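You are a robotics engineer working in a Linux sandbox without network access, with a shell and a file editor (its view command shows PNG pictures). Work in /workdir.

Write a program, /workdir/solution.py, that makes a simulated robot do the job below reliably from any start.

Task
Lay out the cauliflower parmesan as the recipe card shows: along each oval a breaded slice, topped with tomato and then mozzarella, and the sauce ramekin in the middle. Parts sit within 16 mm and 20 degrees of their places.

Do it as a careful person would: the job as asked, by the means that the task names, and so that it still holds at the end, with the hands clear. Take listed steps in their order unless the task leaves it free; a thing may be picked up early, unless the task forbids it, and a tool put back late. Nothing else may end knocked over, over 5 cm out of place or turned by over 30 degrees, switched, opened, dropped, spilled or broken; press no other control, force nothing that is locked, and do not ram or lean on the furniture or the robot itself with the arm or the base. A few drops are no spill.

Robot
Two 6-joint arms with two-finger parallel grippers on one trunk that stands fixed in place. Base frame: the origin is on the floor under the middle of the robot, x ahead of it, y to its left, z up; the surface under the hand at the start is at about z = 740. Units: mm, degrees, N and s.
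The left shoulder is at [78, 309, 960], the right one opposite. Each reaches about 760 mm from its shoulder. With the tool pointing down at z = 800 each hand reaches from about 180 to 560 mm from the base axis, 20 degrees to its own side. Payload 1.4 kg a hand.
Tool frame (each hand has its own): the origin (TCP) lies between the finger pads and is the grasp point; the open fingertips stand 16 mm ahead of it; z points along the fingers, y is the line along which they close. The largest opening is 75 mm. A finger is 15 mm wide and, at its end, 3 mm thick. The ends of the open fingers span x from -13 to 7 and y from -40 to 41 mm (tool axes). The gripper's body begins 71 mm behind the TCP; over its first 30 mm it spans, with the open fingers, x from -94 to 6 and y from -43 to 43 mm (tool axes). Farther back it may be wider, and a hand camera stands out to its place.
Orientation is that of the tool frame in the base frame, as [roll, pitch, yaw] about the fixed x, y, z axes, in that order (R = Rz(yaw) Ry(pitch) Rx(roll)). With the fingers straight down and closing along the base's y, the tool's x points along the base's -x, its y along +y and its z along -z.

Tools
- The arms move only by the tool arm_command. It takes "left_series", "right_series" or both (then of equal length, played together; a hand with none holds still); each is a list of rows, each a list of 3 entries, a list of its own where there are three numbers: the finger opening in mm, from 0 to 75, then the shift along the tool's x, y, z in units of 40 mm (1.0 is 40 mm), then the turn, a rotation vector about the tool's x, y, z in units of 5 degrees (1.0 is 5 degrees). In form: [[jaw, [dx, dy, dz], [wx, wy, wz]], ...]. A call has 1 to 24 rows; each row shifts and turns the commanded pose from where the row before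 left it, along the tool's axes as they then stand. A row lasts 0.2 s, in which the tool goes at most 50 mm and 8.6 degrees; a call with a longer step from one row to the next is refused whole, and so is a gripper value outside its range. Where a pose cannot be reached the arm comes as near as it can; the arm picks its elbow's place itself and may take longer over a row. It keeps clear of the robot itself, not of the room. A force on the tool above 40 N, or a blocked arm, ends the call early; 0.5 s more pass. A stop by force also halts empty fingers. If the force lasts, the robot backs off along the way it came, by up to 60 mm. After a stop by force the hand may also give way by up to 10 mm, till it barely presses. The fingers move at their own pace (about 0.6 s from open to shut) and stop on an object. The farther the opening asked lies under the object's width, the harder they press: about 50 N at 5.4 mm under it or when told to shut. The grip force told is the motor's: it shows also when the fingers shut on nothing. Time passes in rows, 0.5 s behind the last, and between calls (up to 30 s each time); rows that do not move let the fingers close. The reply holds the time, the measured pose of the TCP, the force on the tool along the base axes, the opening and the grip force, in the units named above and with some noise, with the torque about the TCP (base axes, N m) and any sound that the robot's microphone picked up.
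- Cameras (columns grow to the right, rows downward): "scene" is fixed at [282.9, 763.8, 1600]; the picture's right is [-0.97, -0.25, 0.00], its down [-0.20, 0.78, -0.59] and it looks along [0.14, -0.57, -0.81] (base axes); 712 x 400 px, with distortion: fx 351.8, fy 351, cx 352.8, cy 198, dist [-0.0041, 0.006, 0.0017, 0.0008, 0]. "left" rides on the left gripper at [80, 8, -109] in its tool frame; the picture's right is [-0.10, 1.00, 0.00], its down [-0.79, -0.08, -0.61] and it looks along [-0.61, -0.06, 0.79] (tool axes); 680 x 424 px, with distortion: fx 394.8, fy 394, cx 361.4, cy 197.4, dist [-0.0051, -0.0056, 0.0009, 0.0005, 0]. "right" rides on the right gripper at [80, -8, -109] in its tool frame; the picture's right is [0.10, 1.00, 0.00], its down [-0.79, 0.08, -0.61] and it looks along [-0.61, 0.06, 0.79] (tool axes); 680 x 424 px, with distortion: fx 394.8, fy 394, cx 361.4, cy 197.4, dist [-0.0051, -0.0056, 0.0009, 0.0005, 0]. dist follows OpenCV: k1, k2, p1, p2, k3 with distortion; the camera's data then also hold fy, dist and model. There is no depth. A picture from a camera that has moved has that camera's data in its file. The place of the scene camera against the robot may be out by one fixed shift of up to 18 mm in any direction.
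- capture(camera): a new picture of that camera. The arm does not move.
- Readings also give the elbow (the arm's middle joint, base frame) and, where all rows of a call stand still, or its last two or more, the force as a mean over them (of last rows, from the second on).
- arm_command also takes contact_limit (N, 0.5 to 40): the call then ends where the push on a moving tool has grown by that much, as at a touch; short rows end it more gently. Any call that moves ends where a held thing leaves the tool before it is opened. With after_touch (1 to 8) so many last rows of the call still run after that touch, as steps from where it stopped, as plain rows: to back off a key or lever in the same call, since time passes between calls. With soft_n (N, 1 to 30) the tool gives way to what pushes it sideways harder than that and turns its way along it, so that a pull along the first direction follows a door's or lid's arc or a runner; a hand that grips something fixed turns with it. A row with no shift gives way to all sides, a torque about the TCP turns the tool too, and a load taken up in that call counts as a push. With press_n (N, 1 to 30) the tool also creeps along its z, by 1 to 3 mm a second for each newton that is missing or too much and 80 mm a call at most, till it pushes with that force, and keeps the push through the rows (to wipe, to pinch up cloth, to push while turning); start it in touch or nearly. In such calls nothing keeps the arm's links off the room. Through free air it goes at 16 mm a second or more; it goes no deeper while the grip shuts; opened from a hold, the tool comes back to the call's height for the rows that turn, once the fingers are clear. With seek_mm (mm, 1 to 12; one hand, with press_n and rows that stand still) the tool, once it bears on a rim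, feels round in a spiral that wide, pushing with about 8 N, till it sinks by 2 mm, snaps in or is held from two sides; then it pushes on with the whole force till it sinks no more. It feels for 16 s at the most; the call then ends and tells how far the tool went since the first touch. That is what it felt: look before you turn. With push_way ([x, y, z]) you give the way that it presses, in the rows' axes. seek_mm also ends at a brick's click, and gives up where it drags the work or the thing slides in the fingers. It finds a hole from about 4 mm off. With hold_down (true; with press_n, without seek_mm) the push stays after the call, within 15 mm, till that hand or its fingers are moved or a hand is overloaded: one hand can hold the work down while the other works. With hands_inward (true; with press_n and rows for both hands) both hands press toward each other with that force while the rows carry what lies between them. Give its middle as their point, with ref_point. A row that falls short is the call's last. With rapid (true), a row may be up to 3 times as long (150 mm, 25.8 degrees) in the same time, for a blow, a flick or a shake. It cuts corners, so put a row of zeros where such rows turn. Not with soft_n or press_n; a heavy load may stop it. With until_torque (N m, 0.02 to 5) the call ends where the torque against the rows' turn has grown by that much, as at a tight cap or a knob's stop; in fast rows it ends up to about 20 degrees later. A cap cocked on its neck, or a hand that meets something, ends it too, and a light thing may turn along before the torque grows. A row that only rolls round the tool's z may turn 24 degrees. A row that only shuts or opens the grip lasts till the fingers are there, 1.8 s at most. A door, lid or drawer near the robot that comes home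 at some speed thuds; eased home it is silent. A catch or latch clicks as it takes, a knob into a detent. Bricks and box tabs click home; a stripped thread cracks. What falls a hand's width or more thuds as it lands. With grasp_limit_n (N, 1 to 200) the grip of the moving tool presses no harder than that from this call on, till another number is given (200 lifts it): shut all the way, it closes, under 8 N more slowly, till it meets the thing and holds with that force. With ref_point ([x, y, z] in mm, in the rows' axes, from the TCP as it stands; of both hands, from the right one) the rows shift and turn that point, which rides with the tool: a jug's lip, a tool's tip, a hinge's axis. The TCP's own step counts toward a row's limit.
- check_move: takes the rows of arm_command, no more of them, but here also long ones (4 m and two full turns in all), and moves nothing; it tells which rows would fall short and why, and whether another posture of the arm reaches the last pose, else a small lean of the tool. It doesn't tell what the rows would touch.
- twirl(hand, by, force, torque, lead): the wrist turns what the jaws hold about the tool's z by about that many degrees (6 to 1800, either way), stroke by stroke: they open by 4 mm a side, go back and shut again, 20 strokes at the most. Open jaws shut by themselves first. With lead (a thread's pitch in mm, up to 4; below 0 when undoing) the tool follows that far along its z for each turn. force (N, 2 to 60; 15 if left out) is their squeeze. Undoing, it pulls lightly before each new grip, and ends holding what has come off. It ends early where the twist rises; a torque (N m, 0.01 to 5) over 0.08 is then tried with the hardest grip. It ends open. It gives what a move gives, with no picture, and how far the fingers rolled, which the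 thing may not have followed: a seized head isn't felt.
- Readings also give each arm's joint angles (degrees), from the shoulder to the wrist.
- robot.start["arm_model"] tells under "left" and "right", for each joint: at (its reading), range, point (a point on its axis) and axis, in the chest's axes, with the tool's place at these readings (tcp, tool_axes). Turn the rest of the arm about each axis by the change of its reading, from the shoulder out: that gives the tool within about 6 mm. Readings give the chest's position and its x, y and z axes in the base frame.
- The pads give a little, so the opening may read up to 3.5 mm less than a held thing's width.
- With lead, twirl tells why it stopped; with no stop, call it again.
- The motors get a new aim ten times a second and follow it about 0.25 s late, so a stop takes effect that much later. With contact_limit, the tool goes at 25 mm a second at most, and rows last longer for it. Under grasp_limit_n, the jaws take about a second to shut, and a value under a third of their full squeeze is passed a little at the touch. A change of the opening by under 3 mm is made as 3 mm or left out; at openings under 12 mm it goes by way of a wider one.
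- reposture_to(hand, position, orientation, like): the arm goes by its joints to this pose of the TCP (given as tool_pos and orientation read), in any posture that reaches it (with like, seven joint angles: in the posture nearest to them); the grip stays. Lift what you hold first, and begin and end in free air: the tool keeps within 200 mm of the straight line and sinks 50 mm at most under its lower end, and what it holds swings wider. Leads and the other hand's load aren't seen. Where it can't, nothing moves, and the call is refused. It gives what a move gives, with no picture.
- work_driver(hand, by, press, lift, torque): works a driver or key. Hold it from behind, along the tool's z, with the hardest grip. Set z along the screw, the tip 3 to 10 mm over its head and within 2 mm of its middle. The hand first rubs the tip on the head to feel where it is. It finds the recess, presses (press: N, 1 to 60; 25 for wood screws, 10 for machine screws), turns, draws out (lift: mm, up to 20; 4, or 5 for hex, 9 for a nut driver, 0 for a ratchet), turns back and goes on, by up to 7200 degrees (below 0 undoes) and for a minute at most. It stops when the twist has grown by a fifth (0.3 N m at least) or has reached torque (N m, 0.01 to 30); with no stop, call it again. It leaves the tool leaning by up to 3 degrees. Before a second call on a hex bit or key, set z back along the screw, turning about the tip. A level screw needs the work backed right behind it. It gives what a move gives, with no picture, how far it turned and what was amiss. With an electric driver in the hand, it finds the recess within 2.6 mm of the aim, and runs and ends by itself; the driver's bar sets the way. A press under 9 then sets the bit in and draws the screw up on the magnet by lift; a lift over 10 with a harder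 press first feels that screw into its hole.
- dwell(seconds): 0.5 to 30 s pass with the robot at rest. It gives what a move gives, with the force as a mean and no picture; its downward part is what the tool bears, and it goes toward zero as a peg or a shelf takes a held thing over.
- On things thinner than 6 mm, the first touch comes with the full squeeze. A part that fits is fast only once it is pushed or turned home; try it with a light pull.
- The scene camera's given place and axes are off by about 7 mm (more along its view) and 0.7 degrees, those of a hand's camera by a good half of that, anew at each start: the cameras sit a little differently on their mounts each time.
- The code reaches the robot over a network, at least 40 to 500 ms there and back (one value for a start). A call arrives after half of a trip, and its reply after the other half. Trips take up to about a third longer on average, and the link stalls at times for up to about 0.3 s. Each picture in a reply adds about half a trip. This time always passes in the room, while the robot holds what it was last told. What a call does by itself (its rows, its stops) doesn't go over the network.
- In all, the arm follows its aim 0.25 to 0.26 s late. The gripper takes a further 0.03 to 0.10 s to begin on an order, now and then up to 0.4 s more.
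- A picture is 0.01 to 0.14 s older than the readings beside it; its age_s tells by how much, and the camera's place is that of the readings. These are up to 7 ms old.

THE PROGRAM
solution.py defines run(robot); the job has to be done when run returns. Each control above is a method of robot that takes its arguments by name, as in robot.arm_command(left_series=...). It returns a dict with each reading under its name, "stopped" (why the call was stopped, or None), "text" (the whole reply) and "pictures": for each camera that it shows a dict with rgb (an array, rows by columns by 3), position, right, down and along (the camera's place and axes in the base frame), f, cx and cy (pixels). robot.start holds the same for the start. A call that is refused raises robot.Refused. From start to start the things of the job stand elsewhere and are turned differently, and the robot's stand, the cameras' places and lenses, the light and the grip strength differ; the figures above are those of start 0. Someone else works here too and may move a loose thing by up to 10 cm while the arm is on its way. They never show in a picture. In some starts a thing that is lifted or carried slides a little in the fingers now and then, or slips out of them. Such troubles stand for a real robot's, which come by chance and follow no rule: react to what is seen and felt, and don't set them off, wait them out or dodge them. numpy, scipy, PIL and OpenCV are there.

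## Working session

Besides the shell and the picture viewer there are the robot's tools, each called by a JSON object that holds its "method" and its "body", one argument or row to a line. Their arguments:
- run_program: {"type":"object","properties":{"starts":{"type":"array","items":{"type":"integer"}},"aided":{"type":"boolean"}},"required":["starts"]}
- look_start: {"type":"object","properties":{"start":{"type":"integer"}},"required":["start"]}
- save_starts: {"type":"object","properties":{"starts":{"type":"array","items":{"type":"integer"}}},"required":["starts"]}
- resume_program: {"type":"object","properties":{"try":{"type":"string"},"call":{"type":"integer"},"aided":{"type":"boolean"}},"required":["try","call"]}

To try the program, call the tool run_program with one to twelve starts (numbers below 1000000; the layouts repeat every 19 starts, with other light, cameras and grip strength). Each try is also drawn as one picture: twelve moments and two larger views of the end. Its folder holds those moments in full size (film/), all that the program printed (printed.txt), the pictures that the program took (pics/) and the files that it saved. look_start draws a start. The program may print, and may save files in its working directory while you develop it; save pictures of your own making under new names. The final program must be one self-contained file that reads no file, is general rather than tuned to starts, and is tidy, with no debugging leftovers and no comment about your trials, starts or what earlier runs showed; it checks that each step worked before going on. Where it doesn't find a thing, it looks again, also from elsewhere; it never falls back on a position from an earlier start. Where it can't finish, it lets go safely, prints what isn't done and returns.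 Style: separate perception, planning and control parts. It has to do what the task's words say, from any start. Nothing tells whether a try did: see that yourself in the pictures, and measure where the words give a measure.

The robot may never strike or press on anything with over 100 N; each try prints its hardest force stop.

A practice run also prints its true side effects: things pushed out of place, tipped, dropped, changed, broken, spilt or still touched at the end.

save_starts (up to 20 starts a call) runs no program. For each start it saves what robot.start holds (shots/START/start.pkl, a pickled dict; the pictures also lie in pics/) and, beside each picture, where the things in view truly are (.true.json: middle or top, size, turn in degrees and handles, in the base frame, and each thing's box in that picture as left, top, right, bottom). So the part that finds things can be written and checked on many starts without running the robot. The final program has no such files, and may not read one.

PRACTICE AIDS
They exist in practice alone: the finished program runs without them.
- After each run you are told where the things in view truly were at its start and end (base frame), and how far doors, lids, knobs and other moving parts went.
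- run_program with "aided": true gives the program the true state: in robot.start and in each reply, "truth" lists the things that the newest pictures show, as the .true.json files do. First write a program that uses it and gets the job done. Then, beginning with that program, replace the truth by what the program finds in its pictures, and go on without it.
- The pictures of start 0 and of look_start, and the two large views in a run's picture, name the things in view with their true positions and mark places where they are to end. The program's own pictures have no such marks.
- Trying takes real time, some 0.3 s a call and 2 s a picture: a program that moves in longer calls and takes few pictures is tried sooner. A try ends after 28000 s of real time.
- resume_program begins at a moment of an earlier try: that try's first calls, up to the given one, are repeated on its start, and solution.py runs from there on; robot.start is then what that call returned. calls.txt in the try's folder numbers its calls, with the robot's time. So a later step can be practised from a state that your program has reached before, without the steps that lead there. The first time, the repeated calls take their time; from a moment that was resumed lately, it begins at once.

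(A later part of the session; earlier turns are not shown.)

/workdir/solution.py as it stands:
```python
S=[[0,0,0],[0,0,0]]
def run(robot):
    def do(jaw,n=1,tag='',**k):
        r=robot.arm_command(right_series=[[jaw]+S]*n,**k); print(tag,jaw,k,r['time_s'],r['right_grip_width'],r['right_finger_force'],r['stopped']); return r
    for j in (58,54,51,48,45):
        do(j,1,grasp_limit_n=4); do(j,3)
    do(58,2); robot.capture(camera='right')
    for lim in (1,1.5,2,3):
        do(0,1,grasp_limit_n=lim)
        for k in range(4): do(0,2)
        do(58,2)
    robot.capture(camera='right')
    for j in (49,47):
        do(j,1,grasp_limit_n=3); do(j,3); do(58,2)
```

```bash
cd /workdir && wc -l src/*.py && cat src/p0_head.py src/p1_things.py src/p2_kin.py
```

```text
   95 src/dev.py
   32 src/p0_head.py
  161 src/p1_things.py
  202 src/p2_kin.py
  140 src/p3_view.py
  209 src/p4_sheet.py
  140 src/p5_parts.py
  260 src/p6_plan.py
  140 src/p7_control.py
  296 src/p8_job.py
 1675 total
"""Lay out the cauliflower parmesan as the recipe card shows.

The card's order is kept: four breaded slices, four tomato slices, four mozzarella
slices, then the ramekin. The arms' readings are some degrees off, so each arm first
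calibrates itself on the pattern that is printed on the baking sheet. Every part is
looked at just before it is gripped, and again after it is let go; its place is looked
at just before it is set down. After any surprise the table is surveyed anew.

Sections: the things, kinematics, perception, planning, control, the job.
Units: mm, degrees, N, in the robot's base frame.
"""
import itertools
from dataclasses import dataclass, replace

import cv2
import numpy as np
from scipy.ndimage import map_coordinates
from scipy.optimize import least_squares, linear_sum_assignment
from scipy.spatial.transform import Rotation


class Surprise(Exception):
    """Something is not as it was thought to be; `where` is the place to look at."""

    def __init__(self, message, where=None):
        super().__init__(message)
        self.where = where


class Failure(Exception):
    """The job cannot go on."""


# ======================================================================================
# The things
# ======================================================================================

TABLE_Z = 740.0
FLOOR_Z = 744.0     # inside the trays and the sheet
RIM_Z, RIM_WIDTH = 754.0, 9.0
SHEET_SIZE, TRAY_SIZE = (304.0, 224.0), (330.0, 240.0)
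OVAL_CENTRES = np.array([(88.0, 50.0), (88.0, -50.0), (-88.0, 50.0), (-88.0, -50.0)])
OVAL_AXES, CIRCLE_RADIUS = (49.05, 35.1), 31.1


def circle(radius, count=40):
    angles = np.arange(count) * 2 * np.pi / count
    return radius * np.column_stack([np.cos(angles), np.sin(angles)])


def grid(half_x, half_y, step):
    """Offsets on a centred grid."""
    xs, ys = (np.arange(-(half // step), half // step + 0.5) * step for half in (half_x, half_y))
    return np.array(np.meshgrid(xs, ys)).reshape(2, -1).T


@dataclass(eq=False)
class Pan:
    """The baking sheet or a tray."""
    size: tuple
    xy: np.ndarray
    yaw: float

    def place(self, local):
        return self.xy + turned(local, self.yaw)

    def local(self, xy):
        return turned(xy - self.xy, -self.yaw)

    def depth(self, xy):
        """How far points lie inside the outer edge."""
        return (np.array(self.size) / 2 - np.abs(self.local(xy))).min(-1)

    def area(self, step):
        return self.place(grid(self.size[0] / 2, self.size[1] / 2, step))


@dataclass(frozen=True, eq=False)
class Kind:
    """A kind of thing: an upright prism, how it is told from its surroundings, and how it is gripped."""
    name: str
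    count: int
    outline: np.ndarray         # counter-clockwise, about its middle
    height: float
    channel: tuple              # mix of log red, green and blue in which it is brighter than its ground
    contrast: float             # a clear edge in that channel
    shows_side: bool = True     # its side wall looks like its top
    round: bool = True
    width: float = 0.0          # between the fingers
    grip_force: float = 4.5     # soft food keeps a dent from 7 N on
    tip_height: float = 1.5     # of the fingertips over its foot


# A slice of cauliflower narrows toward its stem, at -x.
SLICE_OUTLINE = np.array([
    (43.5, -1), (43.5, 7.5), (41.5, 15.5), (37.5, 21.5), (31, 23.5), (24, 24), (16.5, 25.5), (9, 27), (1.5, 26),
    (-6, 23.5), (-14, 21), (-21.5, 19), (-29, 16), (-35, 13.5), (-40, 9), (-42.5, 2), (-43.5, -4.5),
    (-41.5, -11), (-37, -15.5), (-29.5, -18), (-21.5, -19.5), (-13.5, -21), (-5.5, -22.5), (2.5, -23.5),
    (10.5, -25), (18.5, -27), (26, -25.5), (32, -22), (38, -17), (41.5, -9.5)])

SLICE = Kind("breaded slice", 4, SLICE_OUTLINE, 18, (0.6, 0.4, -1), 0.25, round=False, width=55, tip_height=3)
RAW_SLICE = replace(SLICE, name="unbreaded slice", count=1)
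TOMATO = Kind("tomato slice", 4, circle(26), 11, (1, -1, 0), 0.3, width=52)
MOZZARELLA = Kind("mozzarella slice", 4, circle(20.3), 11, (0, 0.7, 0.3), 0.08, shows_side=False, width=41)
RAMEKIN = Kind("sauce ramekin", 1, circle(28), 36, (-1.3, 1, 0), 0.15, width=56, grip_force=14, tip_height=13)
LAYERS = (SLICE, TOMATO, MOZZARELLA)
RECIPE = LAYERS + (RAMEKIN,)


@dataclass(eq=False)
class Thing:
    """A thing where it lies, or the place where one belongs."""
    kind: Kind
    xy: np.ndarray
    yaw: float = 0.0
    z: float = FLOOR_Z      # of its foot
    score: float = 1.0      # how clearly it was seen
    redness: float = 0.0
    tries: int = 0          # how often it has been set on its place

    @property
    def top(self):
        return self.z + self.kind.height

    @property
    def outline(self):
        return self.xy + turned(self.kind.outline, self.yaw)

    @property
    def body(self):
        return np.vstack([at_height(self.outline[::3], z) for z in (self.z, self.top)])

    def distance(self, other):
        return float(np.linalg.norm(self.xy - other.xy))

    def lies_at(self, other):
        self.xy, self.yaw, self.z = other.xy, other.yaw, other.z

    def gap(self, xy):
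        """About how far points lie outside its outline, seen from above."""
        local = turned(xy - self.xy, -self.yaw)
        length, breadth = self.kind.outline.max(0)
        beyond = np.maximum(np.abs(local[..., 0]) - 1.2 * (length - breadth), 0)
        return np.hypot(beyond, local[..., 1]) - breadth - 1


class World:
    """What is known of the table."""

    def __init__(self):
        self.sheet, self.trays, self.things = None, [], []

    @property
    def pans(self):
        return self.trays + ([self.sheet] if self.sheet else [])

    def of_kind(self, *kinds):
        return [thing for thing in self.things if thing.kind in kinds]

    def ground(self, xy):
        return np.where(np.max([pan.depth(xy) for pan in self.pans], 0) > 0, FLOOR_Z, TABLE_Z)

    def above(self, thing):
        return [other for other in self.things if other.z > thing.z + 5 and thing.gap(other.outline).min() < -3]

    def under(self, place):
        """The thing that a place lies on, if any."""
        return next((other for other in self.things
                     if abs(other.top - place.z) < 3 and other.gap(place.xy) < 0), None)

    def move_sheet(self, sheet):
        """Give the sheet a new pose; what lies on it goes along."""
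        for thing in self.things:
            if self.sheet.depth(thing.xy) > 0:
                thing.xy = sheet.place(self.sheet.local(thing.xy))
                thing.yaw += sheet.yaw - self.sheet.yaw
        self.sheet = sheet

    def clearance(self, points, level, ignore):
        """How far points are from the rims and things that stand higher than `level`."""
        xy, z = points[..., :2], points[..., 2]
        solids = [(np.abs(pan.depth(xy) - RIM_WIDTH / 2) - RIM_WIDTH / 2, RIM_Z) for pan in self.pans]
        solids += [(thing.gap(xy), thing.top) for thing in self.things if thing is not ignore]
        return np.min([np.where(top > level + 1, np.maximum(gap, z - top), np.inf) for gap, top in solids], 0)

    def leeway(self, points):
        """How far points are from the robot's trunk, and from the card that leans back behind the pans."""
        ys = np.arange(-900.0, 901.0, 20.0)
        known = np.vstack([pan.area(8.0) for pan in self.pans] + [np.zeros((1, 2))])
        far_edge = np.where(np.abs(known[:, 1] - ys[:, None]) < 40, known[:, 0], 0).max(1)
        limit = np.interp(points[..., 1], ys, np.maximum(far_edge + 5, 430)) + 0.35 * (points[..., 2] - TABLE_Z)
        return np.minimum(limit - points[..., 0], points[..., 0] - 130)


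# ======================================================================================
# Kinematics
# ======================================================================================
# Joint angles are kept in one convention for both arms: base turn, shoulder, elbow,
# wrist pitch, wrist swing, roll. All functions here work on stacks of poses.

SIDES = {"left": 1, "right": -1}
POINTING_DOWN = np.diag([-1.0, 1.0, -1.0])
SHOULDER_OUT, UPPER_ARM, FOREARM, WRIST_DROP = 20.0, 264.0, (245.0, 60.0), 74.0
WRIST_TO_TCP = np.array([44.0, 0.0, 166.3])
JOINT_LOW = np.array([-100.0, -80.0, 20.0, -88.0, -88.0, -118.0])
JOINT_HIGH = np.array([100.0, 118.0, 175.0, 88.0, 88.0, 118.0])


def turn(axis, degrees):
    """Rotation matrices about base axis 0, 1 or 2."""
    angle = np.radians(degrees)
    i, j = (axis + 1) % 3, (axis + 2) % 3
    matrix = np.zeros(np.shape(angle) + (3, 3))
    matrix[..., axis, axis] = 1
    matrix[..., i, i] = matrix[..., j, j] = np.cos(angle)
    matrix[..., j, i] = np.sin(angle)
    matrix[..., i, j] = -np.sin(angle)
    return matrix


def from_vector(degrees):
    return Rotation.from_rotvec(np.radians(degrees)).as_matrix()


def to_vector(matrix):
    return np.degrees(Rotation.from_matrix(matrix).as_rotvec())


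def transposed(matrix):
    return np.swapaxes(matrix, -1, -2)


def apply(matrix, vector):
    return np.einsum("...ij,...j->...i", matrix, vector)


def wrap(degrees, period=360.0):
    return (degrees + period / 2) % period - period / 2


def heading(degrees):
    """Level unit vectors."""
    return turn(2, degrees)[..., :2, 0]


def turned(xy, degrees):
    return xy @ turn(2, degrees)[:2, :2].T


def at_height(xy, z):
    xy = np.asarray(xy, float)
    return np.concatenate([xy, np.broadcast_to(z, xy.shape[:-1])[..., None]], -1)


def bearing(xy):
    return np.degrees(np.arctan2(xy[..., 1], xy[..., 0]))


def hand_axes(yaw, lean):
    """Tool axes with a level closing line and the fingers leaning toward the heading `yaw`."""
    return turn(2, yaw) @ turn(1, -np.asarray(lean, float)) @ POINTING_DOWN


def hand_pose(point, yaw, lean):
    """A pose of the hand is x, y and z of the TCP, yaw and lean."""
    return np.stack(np.broadcast_arrays(*np.moveaxis(point, -1, 0), yaw, lean), -1)


def frame(pose):
    return pose[..., :3], hand_axes(pose[..., 3], pose[..., 4])


def nearest_pose(point, axes):
    yaw = bearing(axes[:2, 1]) - 90
    return hand_pose(point, yaw, np.degrees(np.arctan2(axes[:2, 2] @ heading(yaw), -axes[2, 2])))


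def at_least(pose, z):
    return np.maximum(pose, [-np.inf, -np.inf, z, -np.inf, -np.inf])


def carried(points, pose):
    """Where points of the tool frame are at these poses."""
    point, axes = frame(pose)
    return point[..., None, :] + points @ transposed(axes)


def from_hand(points, pose):
    """Where points lie in the tool frame at these poses."""
    point, axes = frame(pose)
    return (points - point[..., None, :]) @ axes


def arm_base(side):
    return np.array([60.0, 300.0 * side, 960.0])


def forward(joints, side):
    q = np.moveaxis(joints, -1, 0)
    axes = turn(2, q[0])
    point = arm_base(side) + axes @ [SHOULDER_OUT, 0, 0]
    for angle, link in ((q[1], [0, 0, UPPER_ARM]), (q[2] - 90, [FOREARM[0], 0, FOREARM[1]]),
                        (q[3] - 90, [0, 0, -WRIST_DROP])):
        axes = axes @ turn(1, angle)
        point = point + axes @ link
    axes = axes @ turn(0, q[4]) @ turn(2, q[5]) @ POINTING_DOWN
    return point + axes @ WRIST_TO_TCP, axes


def inverse(point, axes, side):
    """Joint angles of a tool pose; NaN where it is out of reach."""
    wrist = point - axes @ WRIST_TO_TCP - arm_base(side)
    base = bearing(wrist)
    rest = turn(2, -base) @ axes @ POINTING_DOWN
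    pitch = np.arctan2(rest[..., 0, 2], rest[..., 2, 2])
    out = np.hypot(wrist[..., 0], wrist[..., 1]) - SHOULDER_OUT + WRIST_DROP * np.sin(pitch)
    up = wrist[..., 2] + WRIST_DROP * np.cos(pitch)
    forearm = np.hypot(*FOREARM)
    with np.errstate(invalid="ignore"):
        bend = np.arccos((out ** 2 + up ** 2 - UPPER_ARM ** 2 - forearm ** 2) / (2 * UPPER_ARM * forearm))
    shoulder = np.arctan2(out, up) - np.arctan2(forearm * np.sin(bend), UPPER_ARM + forearm * np.cos(bend))
    elbow = bend + np.arctan2(FOREARM[1], FOREARM[0])
    others = [shoulder, elbow, pitch + np.pi - shoulder - elbow,
              np.arcsin(np.clip(-rest[..., 1, 2], -1, 1)), np.arctan2(rest[..., 1, 0], rest[..., 1, 1])]
    return np.stack([base] + [np.degrees(angle) for angle in others], -1)


def joint_room(joints):
    """Degrees left to the nearest joint limit; far below zero where out of reach."""
    return np.nan_to_num(np.minimum(joints - JOINT_LOW, JOINT_HIGH - joints).min(-1), nan=-99.0)


def read_pose(reply, hand):
    axes = Rotation.from_euler("xyz", reply[hand + "_orientation"], degrees=True).as_matrix()
    return np.array(reply[hand + "_tool_pos"], float), axes


def read_camera(picture):
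    axes = np.column_stack([picture["right"], picture["down"], picture["along"]])
    return np.array(picture["position"], float), Rotation.from_matrix(axes).as_matrix()


class ArmModel:
    """Where the tool and its camera truly are, given the motors' angles.

    The errors are six joint offsets, the shift and turn of the camera on its mount,
    and how much four joints yield to the weight of the hand.
    """

    USUAL = np.array([0.0] * 12 + [0.3, 0.2, 1.0, 0.6])
    SPREAD = np.array([1, 1.2, 1.2, 2, 2, 2.5, 4, 4, 4, 0.35, 0.35, 0.35, 0.4, 0.4, 0.5, 0.5])
    BACKLASH = np.array([0.16, 0.06, 0.0, 0.08, 0.13, 0.1])

    def __init__(self, hand, start):
        self.hand, self.side = hand, SIDES[hand]
        self.errors = self.USUAL.copy()
        tool, tool_axes = read_pose(start, hand)
        camera, camera_axes = read_camera(start["pictures"][hand])
        self.given_mount = tool_axes.T @ (camera - tool), tool_axes.T @ camera_axes

    def mount(self, errors=None):
        """The camera's place and axes in the tool frame."""
        errors = self.errors if errors is None else errors
        return self.given_mount[0] + errors[6:9], from_vector(errors[9:12]) @ self.given_mount[1]

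    def joints_at(self, picture):
        camera, camera_axes = read_camera(picture)
        axes = camera_axes @ self.given_mount[1].T
        return inverse(camera - axes @ self.given_mount[0], axes, self.side)

    @staticmethod
    def _deviation(joints, errors):
        q = np.moveaxis(np.radians(joints), -1, 0)
        pitch = q[1] + q[2] + q[3] - np.pi
        forearm = np.sin(q[1] + q[2] - 0.24)
        levers = np.stack([np.sin(q[1]) + 0.6 * forearm, forearm, -0.6 * np.sin(pitch), -0.4 * np.sin(q[4])], -1)
        deviation = np.zeros_like(joints) + errors[:6]
        deviation[..., 1:5] += levers * errors[12:]
        return deviation

    def tool(self, joints, drive=0.0, errors=None):
        """`drive` is the way, from -1 to 1, in which each joint has last been turned."""
        errors = self.errors if errors is None else errors
        return forward(joints + self._deviation(joints, errors) - self.BACKLASH * drive, self.side)

    def camera(self, joints, drive=0.0, errors=None):
        point, axes = self.tool(joints, drive, errors)
        shift, mount_axes = self.mount(errors)
        return point + axes @ shift, axes @ mount_axes

    def joints_for(self, point, axes):
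        """The motors' angles that truly bring the tool to this pose."""
        true = inverse(point, axes, self.side)
        return true - self._deviation(true - self.errors[:6], self.errors)
```

```bash
cd /workdir && cat src/p7_control.py src/dev.py build.py
```

```text
# ======================================================================================
# Control
# ======================================================================================

class Arm:
    """Moves one hand to true poses.

    A joint stays put until its command is more than its play away from the middle of
    that play, so each command is led by that much in the way the joint is to turn.
    """

    PLAY = np.array([0.35, 1.5, 0.9, 1.15, 1.1, 0.8])
    MIDDLE = np.array([0.0, -0.3, 0.0, -0.15, 0.0, 0.0])
    STILL = [[0, 0, 0], [0, 0, 0]]

    def __init__(self, robot, hand):
        self.robot, self.hand = robot, hand
        self.model, self.lens = ArmModel(hand, robot.start), Lens(robot.start["pictures"][hand])
        self.middle, self.jaw = self.MIDDLE.copy(), 75.0
        self.held, self.load = None, None
        self._read(robot.start)
        self._resume()

    def _read(self, reply):
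        base, shoulder, _, elbow, pitch, swing, roll = reply[self.hand + "_joint angles"]
        side = self.model.side
        self.joints = np.array([-side * base, shoulder, elbow, pitch, side * (swing - 90), side * roll])
        self.opening = reply[self.hand + "_grip_width"]

    def _resume(self):
        """Make the command known: at the start and after a stop it isn't."""
        point, axes = forward(self.joints, self.model.side)
        self.command = self.joints.copy()
        try:
            self._read(self.robot.reposture_to(
                hand=self.hand, position=point.tolist(),
                orientation=Rotation.from_matrix(axes).as_euler("xyz", degrees=True).tolist()))
        except self.robot.Refused as refusal:
            print(f"The {self.hand} arm goes on from where it stands: {refusal}")

    @property
    def drive(self):
        return np.clip((self.command - self.joints - self.MIDDLE) / self.PLAY, -1, 1)

    @property
    def pose(self):
        return nearest_pose(*self.model.tool(self.joints, self.drive))

    def _rows(self, start, goal):
        """The rows that take the command from one set of joint angles to another."""
        (point, axes), (next_point, next_axes) = (forward(joints, self.model.side) for joints in (start, goal))
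        shift, spin = axes.T @ (next_point - point), to_vector(axes.T @ next_axes)
        if np.linalg.norm(shift) > 48 or np.linalg.norm(spin) > 8.3:
            return self._rows(start, (start + goal) / 2) + self._rows((start + goal) / 2, goal)
        return [[self.jaw, (shift / 40).tolist(), (spin / 5).tolist()]]

    def _play(self, rows, **options):
        for first in range(0, len(rows), 24):
            reply = self.robot.arm_command(**{self.hand + "_series": rows[first:first + 24]}, **options)
            self._read(reply)
            if reply["stopped"]:
                self._resume()
                raise Surprise(f"the {self.hand} arm was stopped: {reply['stopped']}", self.pose[:2])

    def follow(self, poses):
        goals = self.model.joints_for(*frame(poses))
        if np.isnan(goals[-1]).any():
            raise Surprise(f"the {self.hand} hand cannot reach its goal", poses[-1][:2])
        rows, before, joints, command = [], self.joints, self.joints, self.command
        for goal in goals[np.isfinite(goals).all(1)]:
            turns = np.abs(goal - joints) > 0.06
            led = np.where(turns, goal + self.middle + self.PLAY * np.sign(goal - joints), command)
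            rows += self._rows(command, led)
            joints, command = np.where(turns, goal, joints), led
        self._play(rows + [[self.jaw] + self.STILL] * 2)
        self.command = command
        lead = command - self.joints
        at_edge = (np.abs(self.joints - before) > 0.1) & (np.abs(lead - self.middle) > 0.5 * self.PLAY)
        at_edge |= np.abs(lead - self.middle) > self.PLAY
        middle = np.where(at_edge, lead - self.PLAY * np.sign(lead - self.middle), self.middle)
        self.middle = np.clip(middle, self.MIDDLE - 1.2, self.MIDDLE + 1.2)

    def go(self, pose, step=25.0):
        self.follow(sweep(self.pose, pose, self.model.side, step))

    def rise(self):
        pose, safe = self.pose, travel_height(self.held and self.held.kind)
        if pose[2] < safe - 8:
            self.go(at_least(pose, safe), 12.0)

    def travel(self, pose):
        """Go to a pose over the things."""
        self.rise()
        self.middle = (self.middle + self.MIDDLE) / 2
        self.go(pose, 20.0 if self.held else 30.0)

    def settle(self, pose, sideways, upright):
        """Close in on a pose; returns what is left."""
        for _ in range(4):
            error = self.pose[:3] - pose[:3]
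            if np.linalg.norm(error[:2]) < sideways and abs(error[2]) < upright:
                break
            self.go(pose)
        return self.pose[:3] - pose[:3]

    def descend(self, pose, pause):
        """Come straight down onto a pose; it is lined up at the height `pause` over it."""
        self.go(pose + [0, 0, pause, 0, 0], 12.0)
        self.settle(pose + [0, 0, pause, 0, 0], 2.0, 4.0)
        self.go(pose + [0, 0, 5, 0, 0], 6.0)
        self.go(pose, 4.0)
        return self.settle(pose, 2.0, 1.0)

    def open(self, opening):
        self.held, self.load = None, None
        if abs(opening - self.jaw) > 0:
            self.jaw = opening
            self._play([[opening] + self.STILL] * 2)

    def grip(self, part):
        self.jaw = 0.0
        self._play([[0.0] + self.STILL] * 3, grasp_limit_n=part.kind.grip_force)
        self.held = part
        middle = at_height(part.xy, part.z + part.kind.height / 2)
        self.load = from_hand(middle + 1.15 * (part.body - middle), self.pose)

    @property
    def holds(self):
        return self.held is not None and abs(self.opening - self.held.kind.width) < 10

    def view(self):
        picture = self.robot.capture(camera=self.hand)["pictures"][self.hand]
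        return View(picture, self.model, self.drive, self.opening, self.load)

    def park(self):
        pose = parking_pose(self.model.side)
        if np.linalg.norm(self.pose[:3] - pose[:3]) > 40:
            self.travel(pose)



# ---------------------------------------------------------------- development logging
import pickle, time, traceback
np.set_printoptions(precision=1, suppress=True, linewidth=200)
LOG = []
_T0 = time.process_time()


class _Robot:
    def __init__(self, robot):
        self._robot, self.start, self.Refused, self.n, self.t = robot, robot.start, robot.Refused, 0, 0

    def __getattr__(self, name):
        def call(**kw):
            reply = getattr(self._robot, name)(**kw)
            self.n += 1
            self.t = reply.get("time_s", self.t)
            rec = {k: v for k, v in reply.items() if k != "pictures"}
            LOG.append(("call", self.n, name, {k: v for k, v in kw.items() if "series" not in k}, rec))
            if name == "capture":
                self.picture = reply["pictures"][kw["camera"]]
                self.truth = reply.get("truth")
            return reply
        return call


def _wrap(cls, name, after):
    old = getattr(cls, name)
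    def new(self, *a, **k):
        r = old(self, *a, **k)
        after(self, r, *a, **k)
        return r
    setattr(cls, name, new)


def _view(arm, v):
    pic = dict(arm.robot.picture)
    pic["rgb"] = cv2.imencode(".jpg", np.asarray(pic["rgb"]), [cv2.IMWRITE_JPEG_QUALITY, 96, cv2.IMWRITE_JPEG_SAMPLING_FACTOR, cv2.IMWRITE_JPEG_SAMPLING_FACTOR_444])[1]
    LOG.append(("view", arm.robot.n, dict(hand=arm.hand, pic=pic, drive=v.drive, opening=v.opening, load=v.load, errors=arm.model.errors.copy(), truth=arm.robot.truth, pose=arm.pose, world=_world(_COOK[0].world))))


def _world(w):
    return dict(sheet=w.sheet and (w.sheet.xy.copy(), w.sheet.yaw), trays=[(t.xy.copy(), t.yaw) for t in w.trays], things=[(t.kind.name, t.xy.copy(), t.yaw, t.z) for t in w.things])


def _show(w):
    print("   sheet", w.sheet.xy, round(w.sheet.yaw, 1), "trays", [(t.xy, round(t.yaw)) for t in w.trays])
    print("   " + " ".join("%s(%.0f,%.0f,%.0f%s)%.2f" % (t.kind.name[0], *t.xy, t.z, "" if t.kind.round else ",%.0f,r%.2f" % (t.yaw, t.redness), t.score) for t in w.things))


_COOK = []
_wrap(Arm, "view", _view)
_wrap(Arm, "follow", lambda arm, r, poses: LOG.append(("move", arm.robot.n, dict(hand=arm.hand, goal=poses[-1], pose=arm.pose, want=arm.model.joints_for(*frame(poses[-1])), joints=arm.joints, command=arm.command, middle=arm.middle, held=arm.held and arm.held.kind.name))))
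_wrap(Arm, "descend", lambda arm, r, pose, pause: print("   #%d down" % arm.robot.n, pose, "left", r, "w", arm.opening))
_wrap(Arm, "grip", lambda arm, r, part: print("   #%d grip" % arm.robot.n, arm.opening, LOG[-1][4].get(arm.hand + "_finger_force")))
_wrap(Calibration, "add", lambda c, r, s: print("   sighting", s.model.hand, s.count, "%.2f" % s.share, s.stay, c.stays[-1]) if s.share < .85 or s.stay or c.count(s.model) == 1 else None)
_wrap(Scout, "calibrate", lambda s, r: [print("   calibrated #%d" % a.robot.n, a.model.errors, "cpu %.0f" % (time.process_time() - _T0)) for a in s.arms.values()])
_wrap(Scout, "take_stock", lambda s, r, *a: _show(s.world))
_old_confirm = Scout.confirm
def _confirm(s, arm, thing, like):
    xy, yaw, n = thing.xy.copy(), thing.yaw, sum(l[0] == "view" for l in LOG)
    _old_confirm(s, arm, thing, like)
    print("   #%d confirm" % arm.robot.n, thing.xy - xy, "" if thing.kind.round else round(wrap(thing.yaw - yaw), 1), "views", sum(l[0] == "view" for l in LOG) - n)
Scout.confirm = _confirm
_old_place = Scout.confirm_place
def _place(s, arm, place, like):
    n = sum(l[0] == "view" for l in LOG)
    r = _old_place(s, arm, place, like)
    print("   #%d place" % arm.robot.n, r.xy - place.xy, round(r.yaw - place.yaw, 1), "views", sum(l[0] == "view" for l in LOG) - n)
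    return r
Scout.confirm_place = _place
_old_carry = Cook.carry_out
def _carry(c, t):
    print("#%d %s %s %s -> %s cost %.1f" % (c.arms["left"].robot.n, t.hand, t.part.kind.name, t.part.xy, t.place.xy, t.cost))
    _old_carry(c, t)
Cook.carry_out = _carry
_wrap(Cook, "__init__", lambda c, r, robot: _COOK.append(c))
_run = run


def run(robot):
    import io, contextlib
    robot, out = _Robot(robot), io.StringIO()
    try:
        with contextlib.redirect_stdout(out):
            _run(robot)
    except Exception:
        out.write(traceback.format_exc())
    finally:
        open("trace.txt", "w").write(out.getvalue())
        print("\n".join(l for l in out.getvalue().splitlines() if not l.startswith(("   ", "#"))))
        print("calls", robot.n, "time", robot.t, "cpu", round(time.process_time() - _T0))
        start = dict(robot.start)
        pickle.dump((start, LOG), open("log.pkl", "wb"))
import glob,sys
src=''.join(open(f).read() for f in sorted(glob.glob('/workdir/src/p*.py')))
if len(sys.argv)>1: src+=open('/workdir/src/'+sys.argv[1]+'.py').read()
open('/workdir/solution.py','w').write(src); compile(src,'s','exec'); print(len(src.splitlines()),'lines')
```

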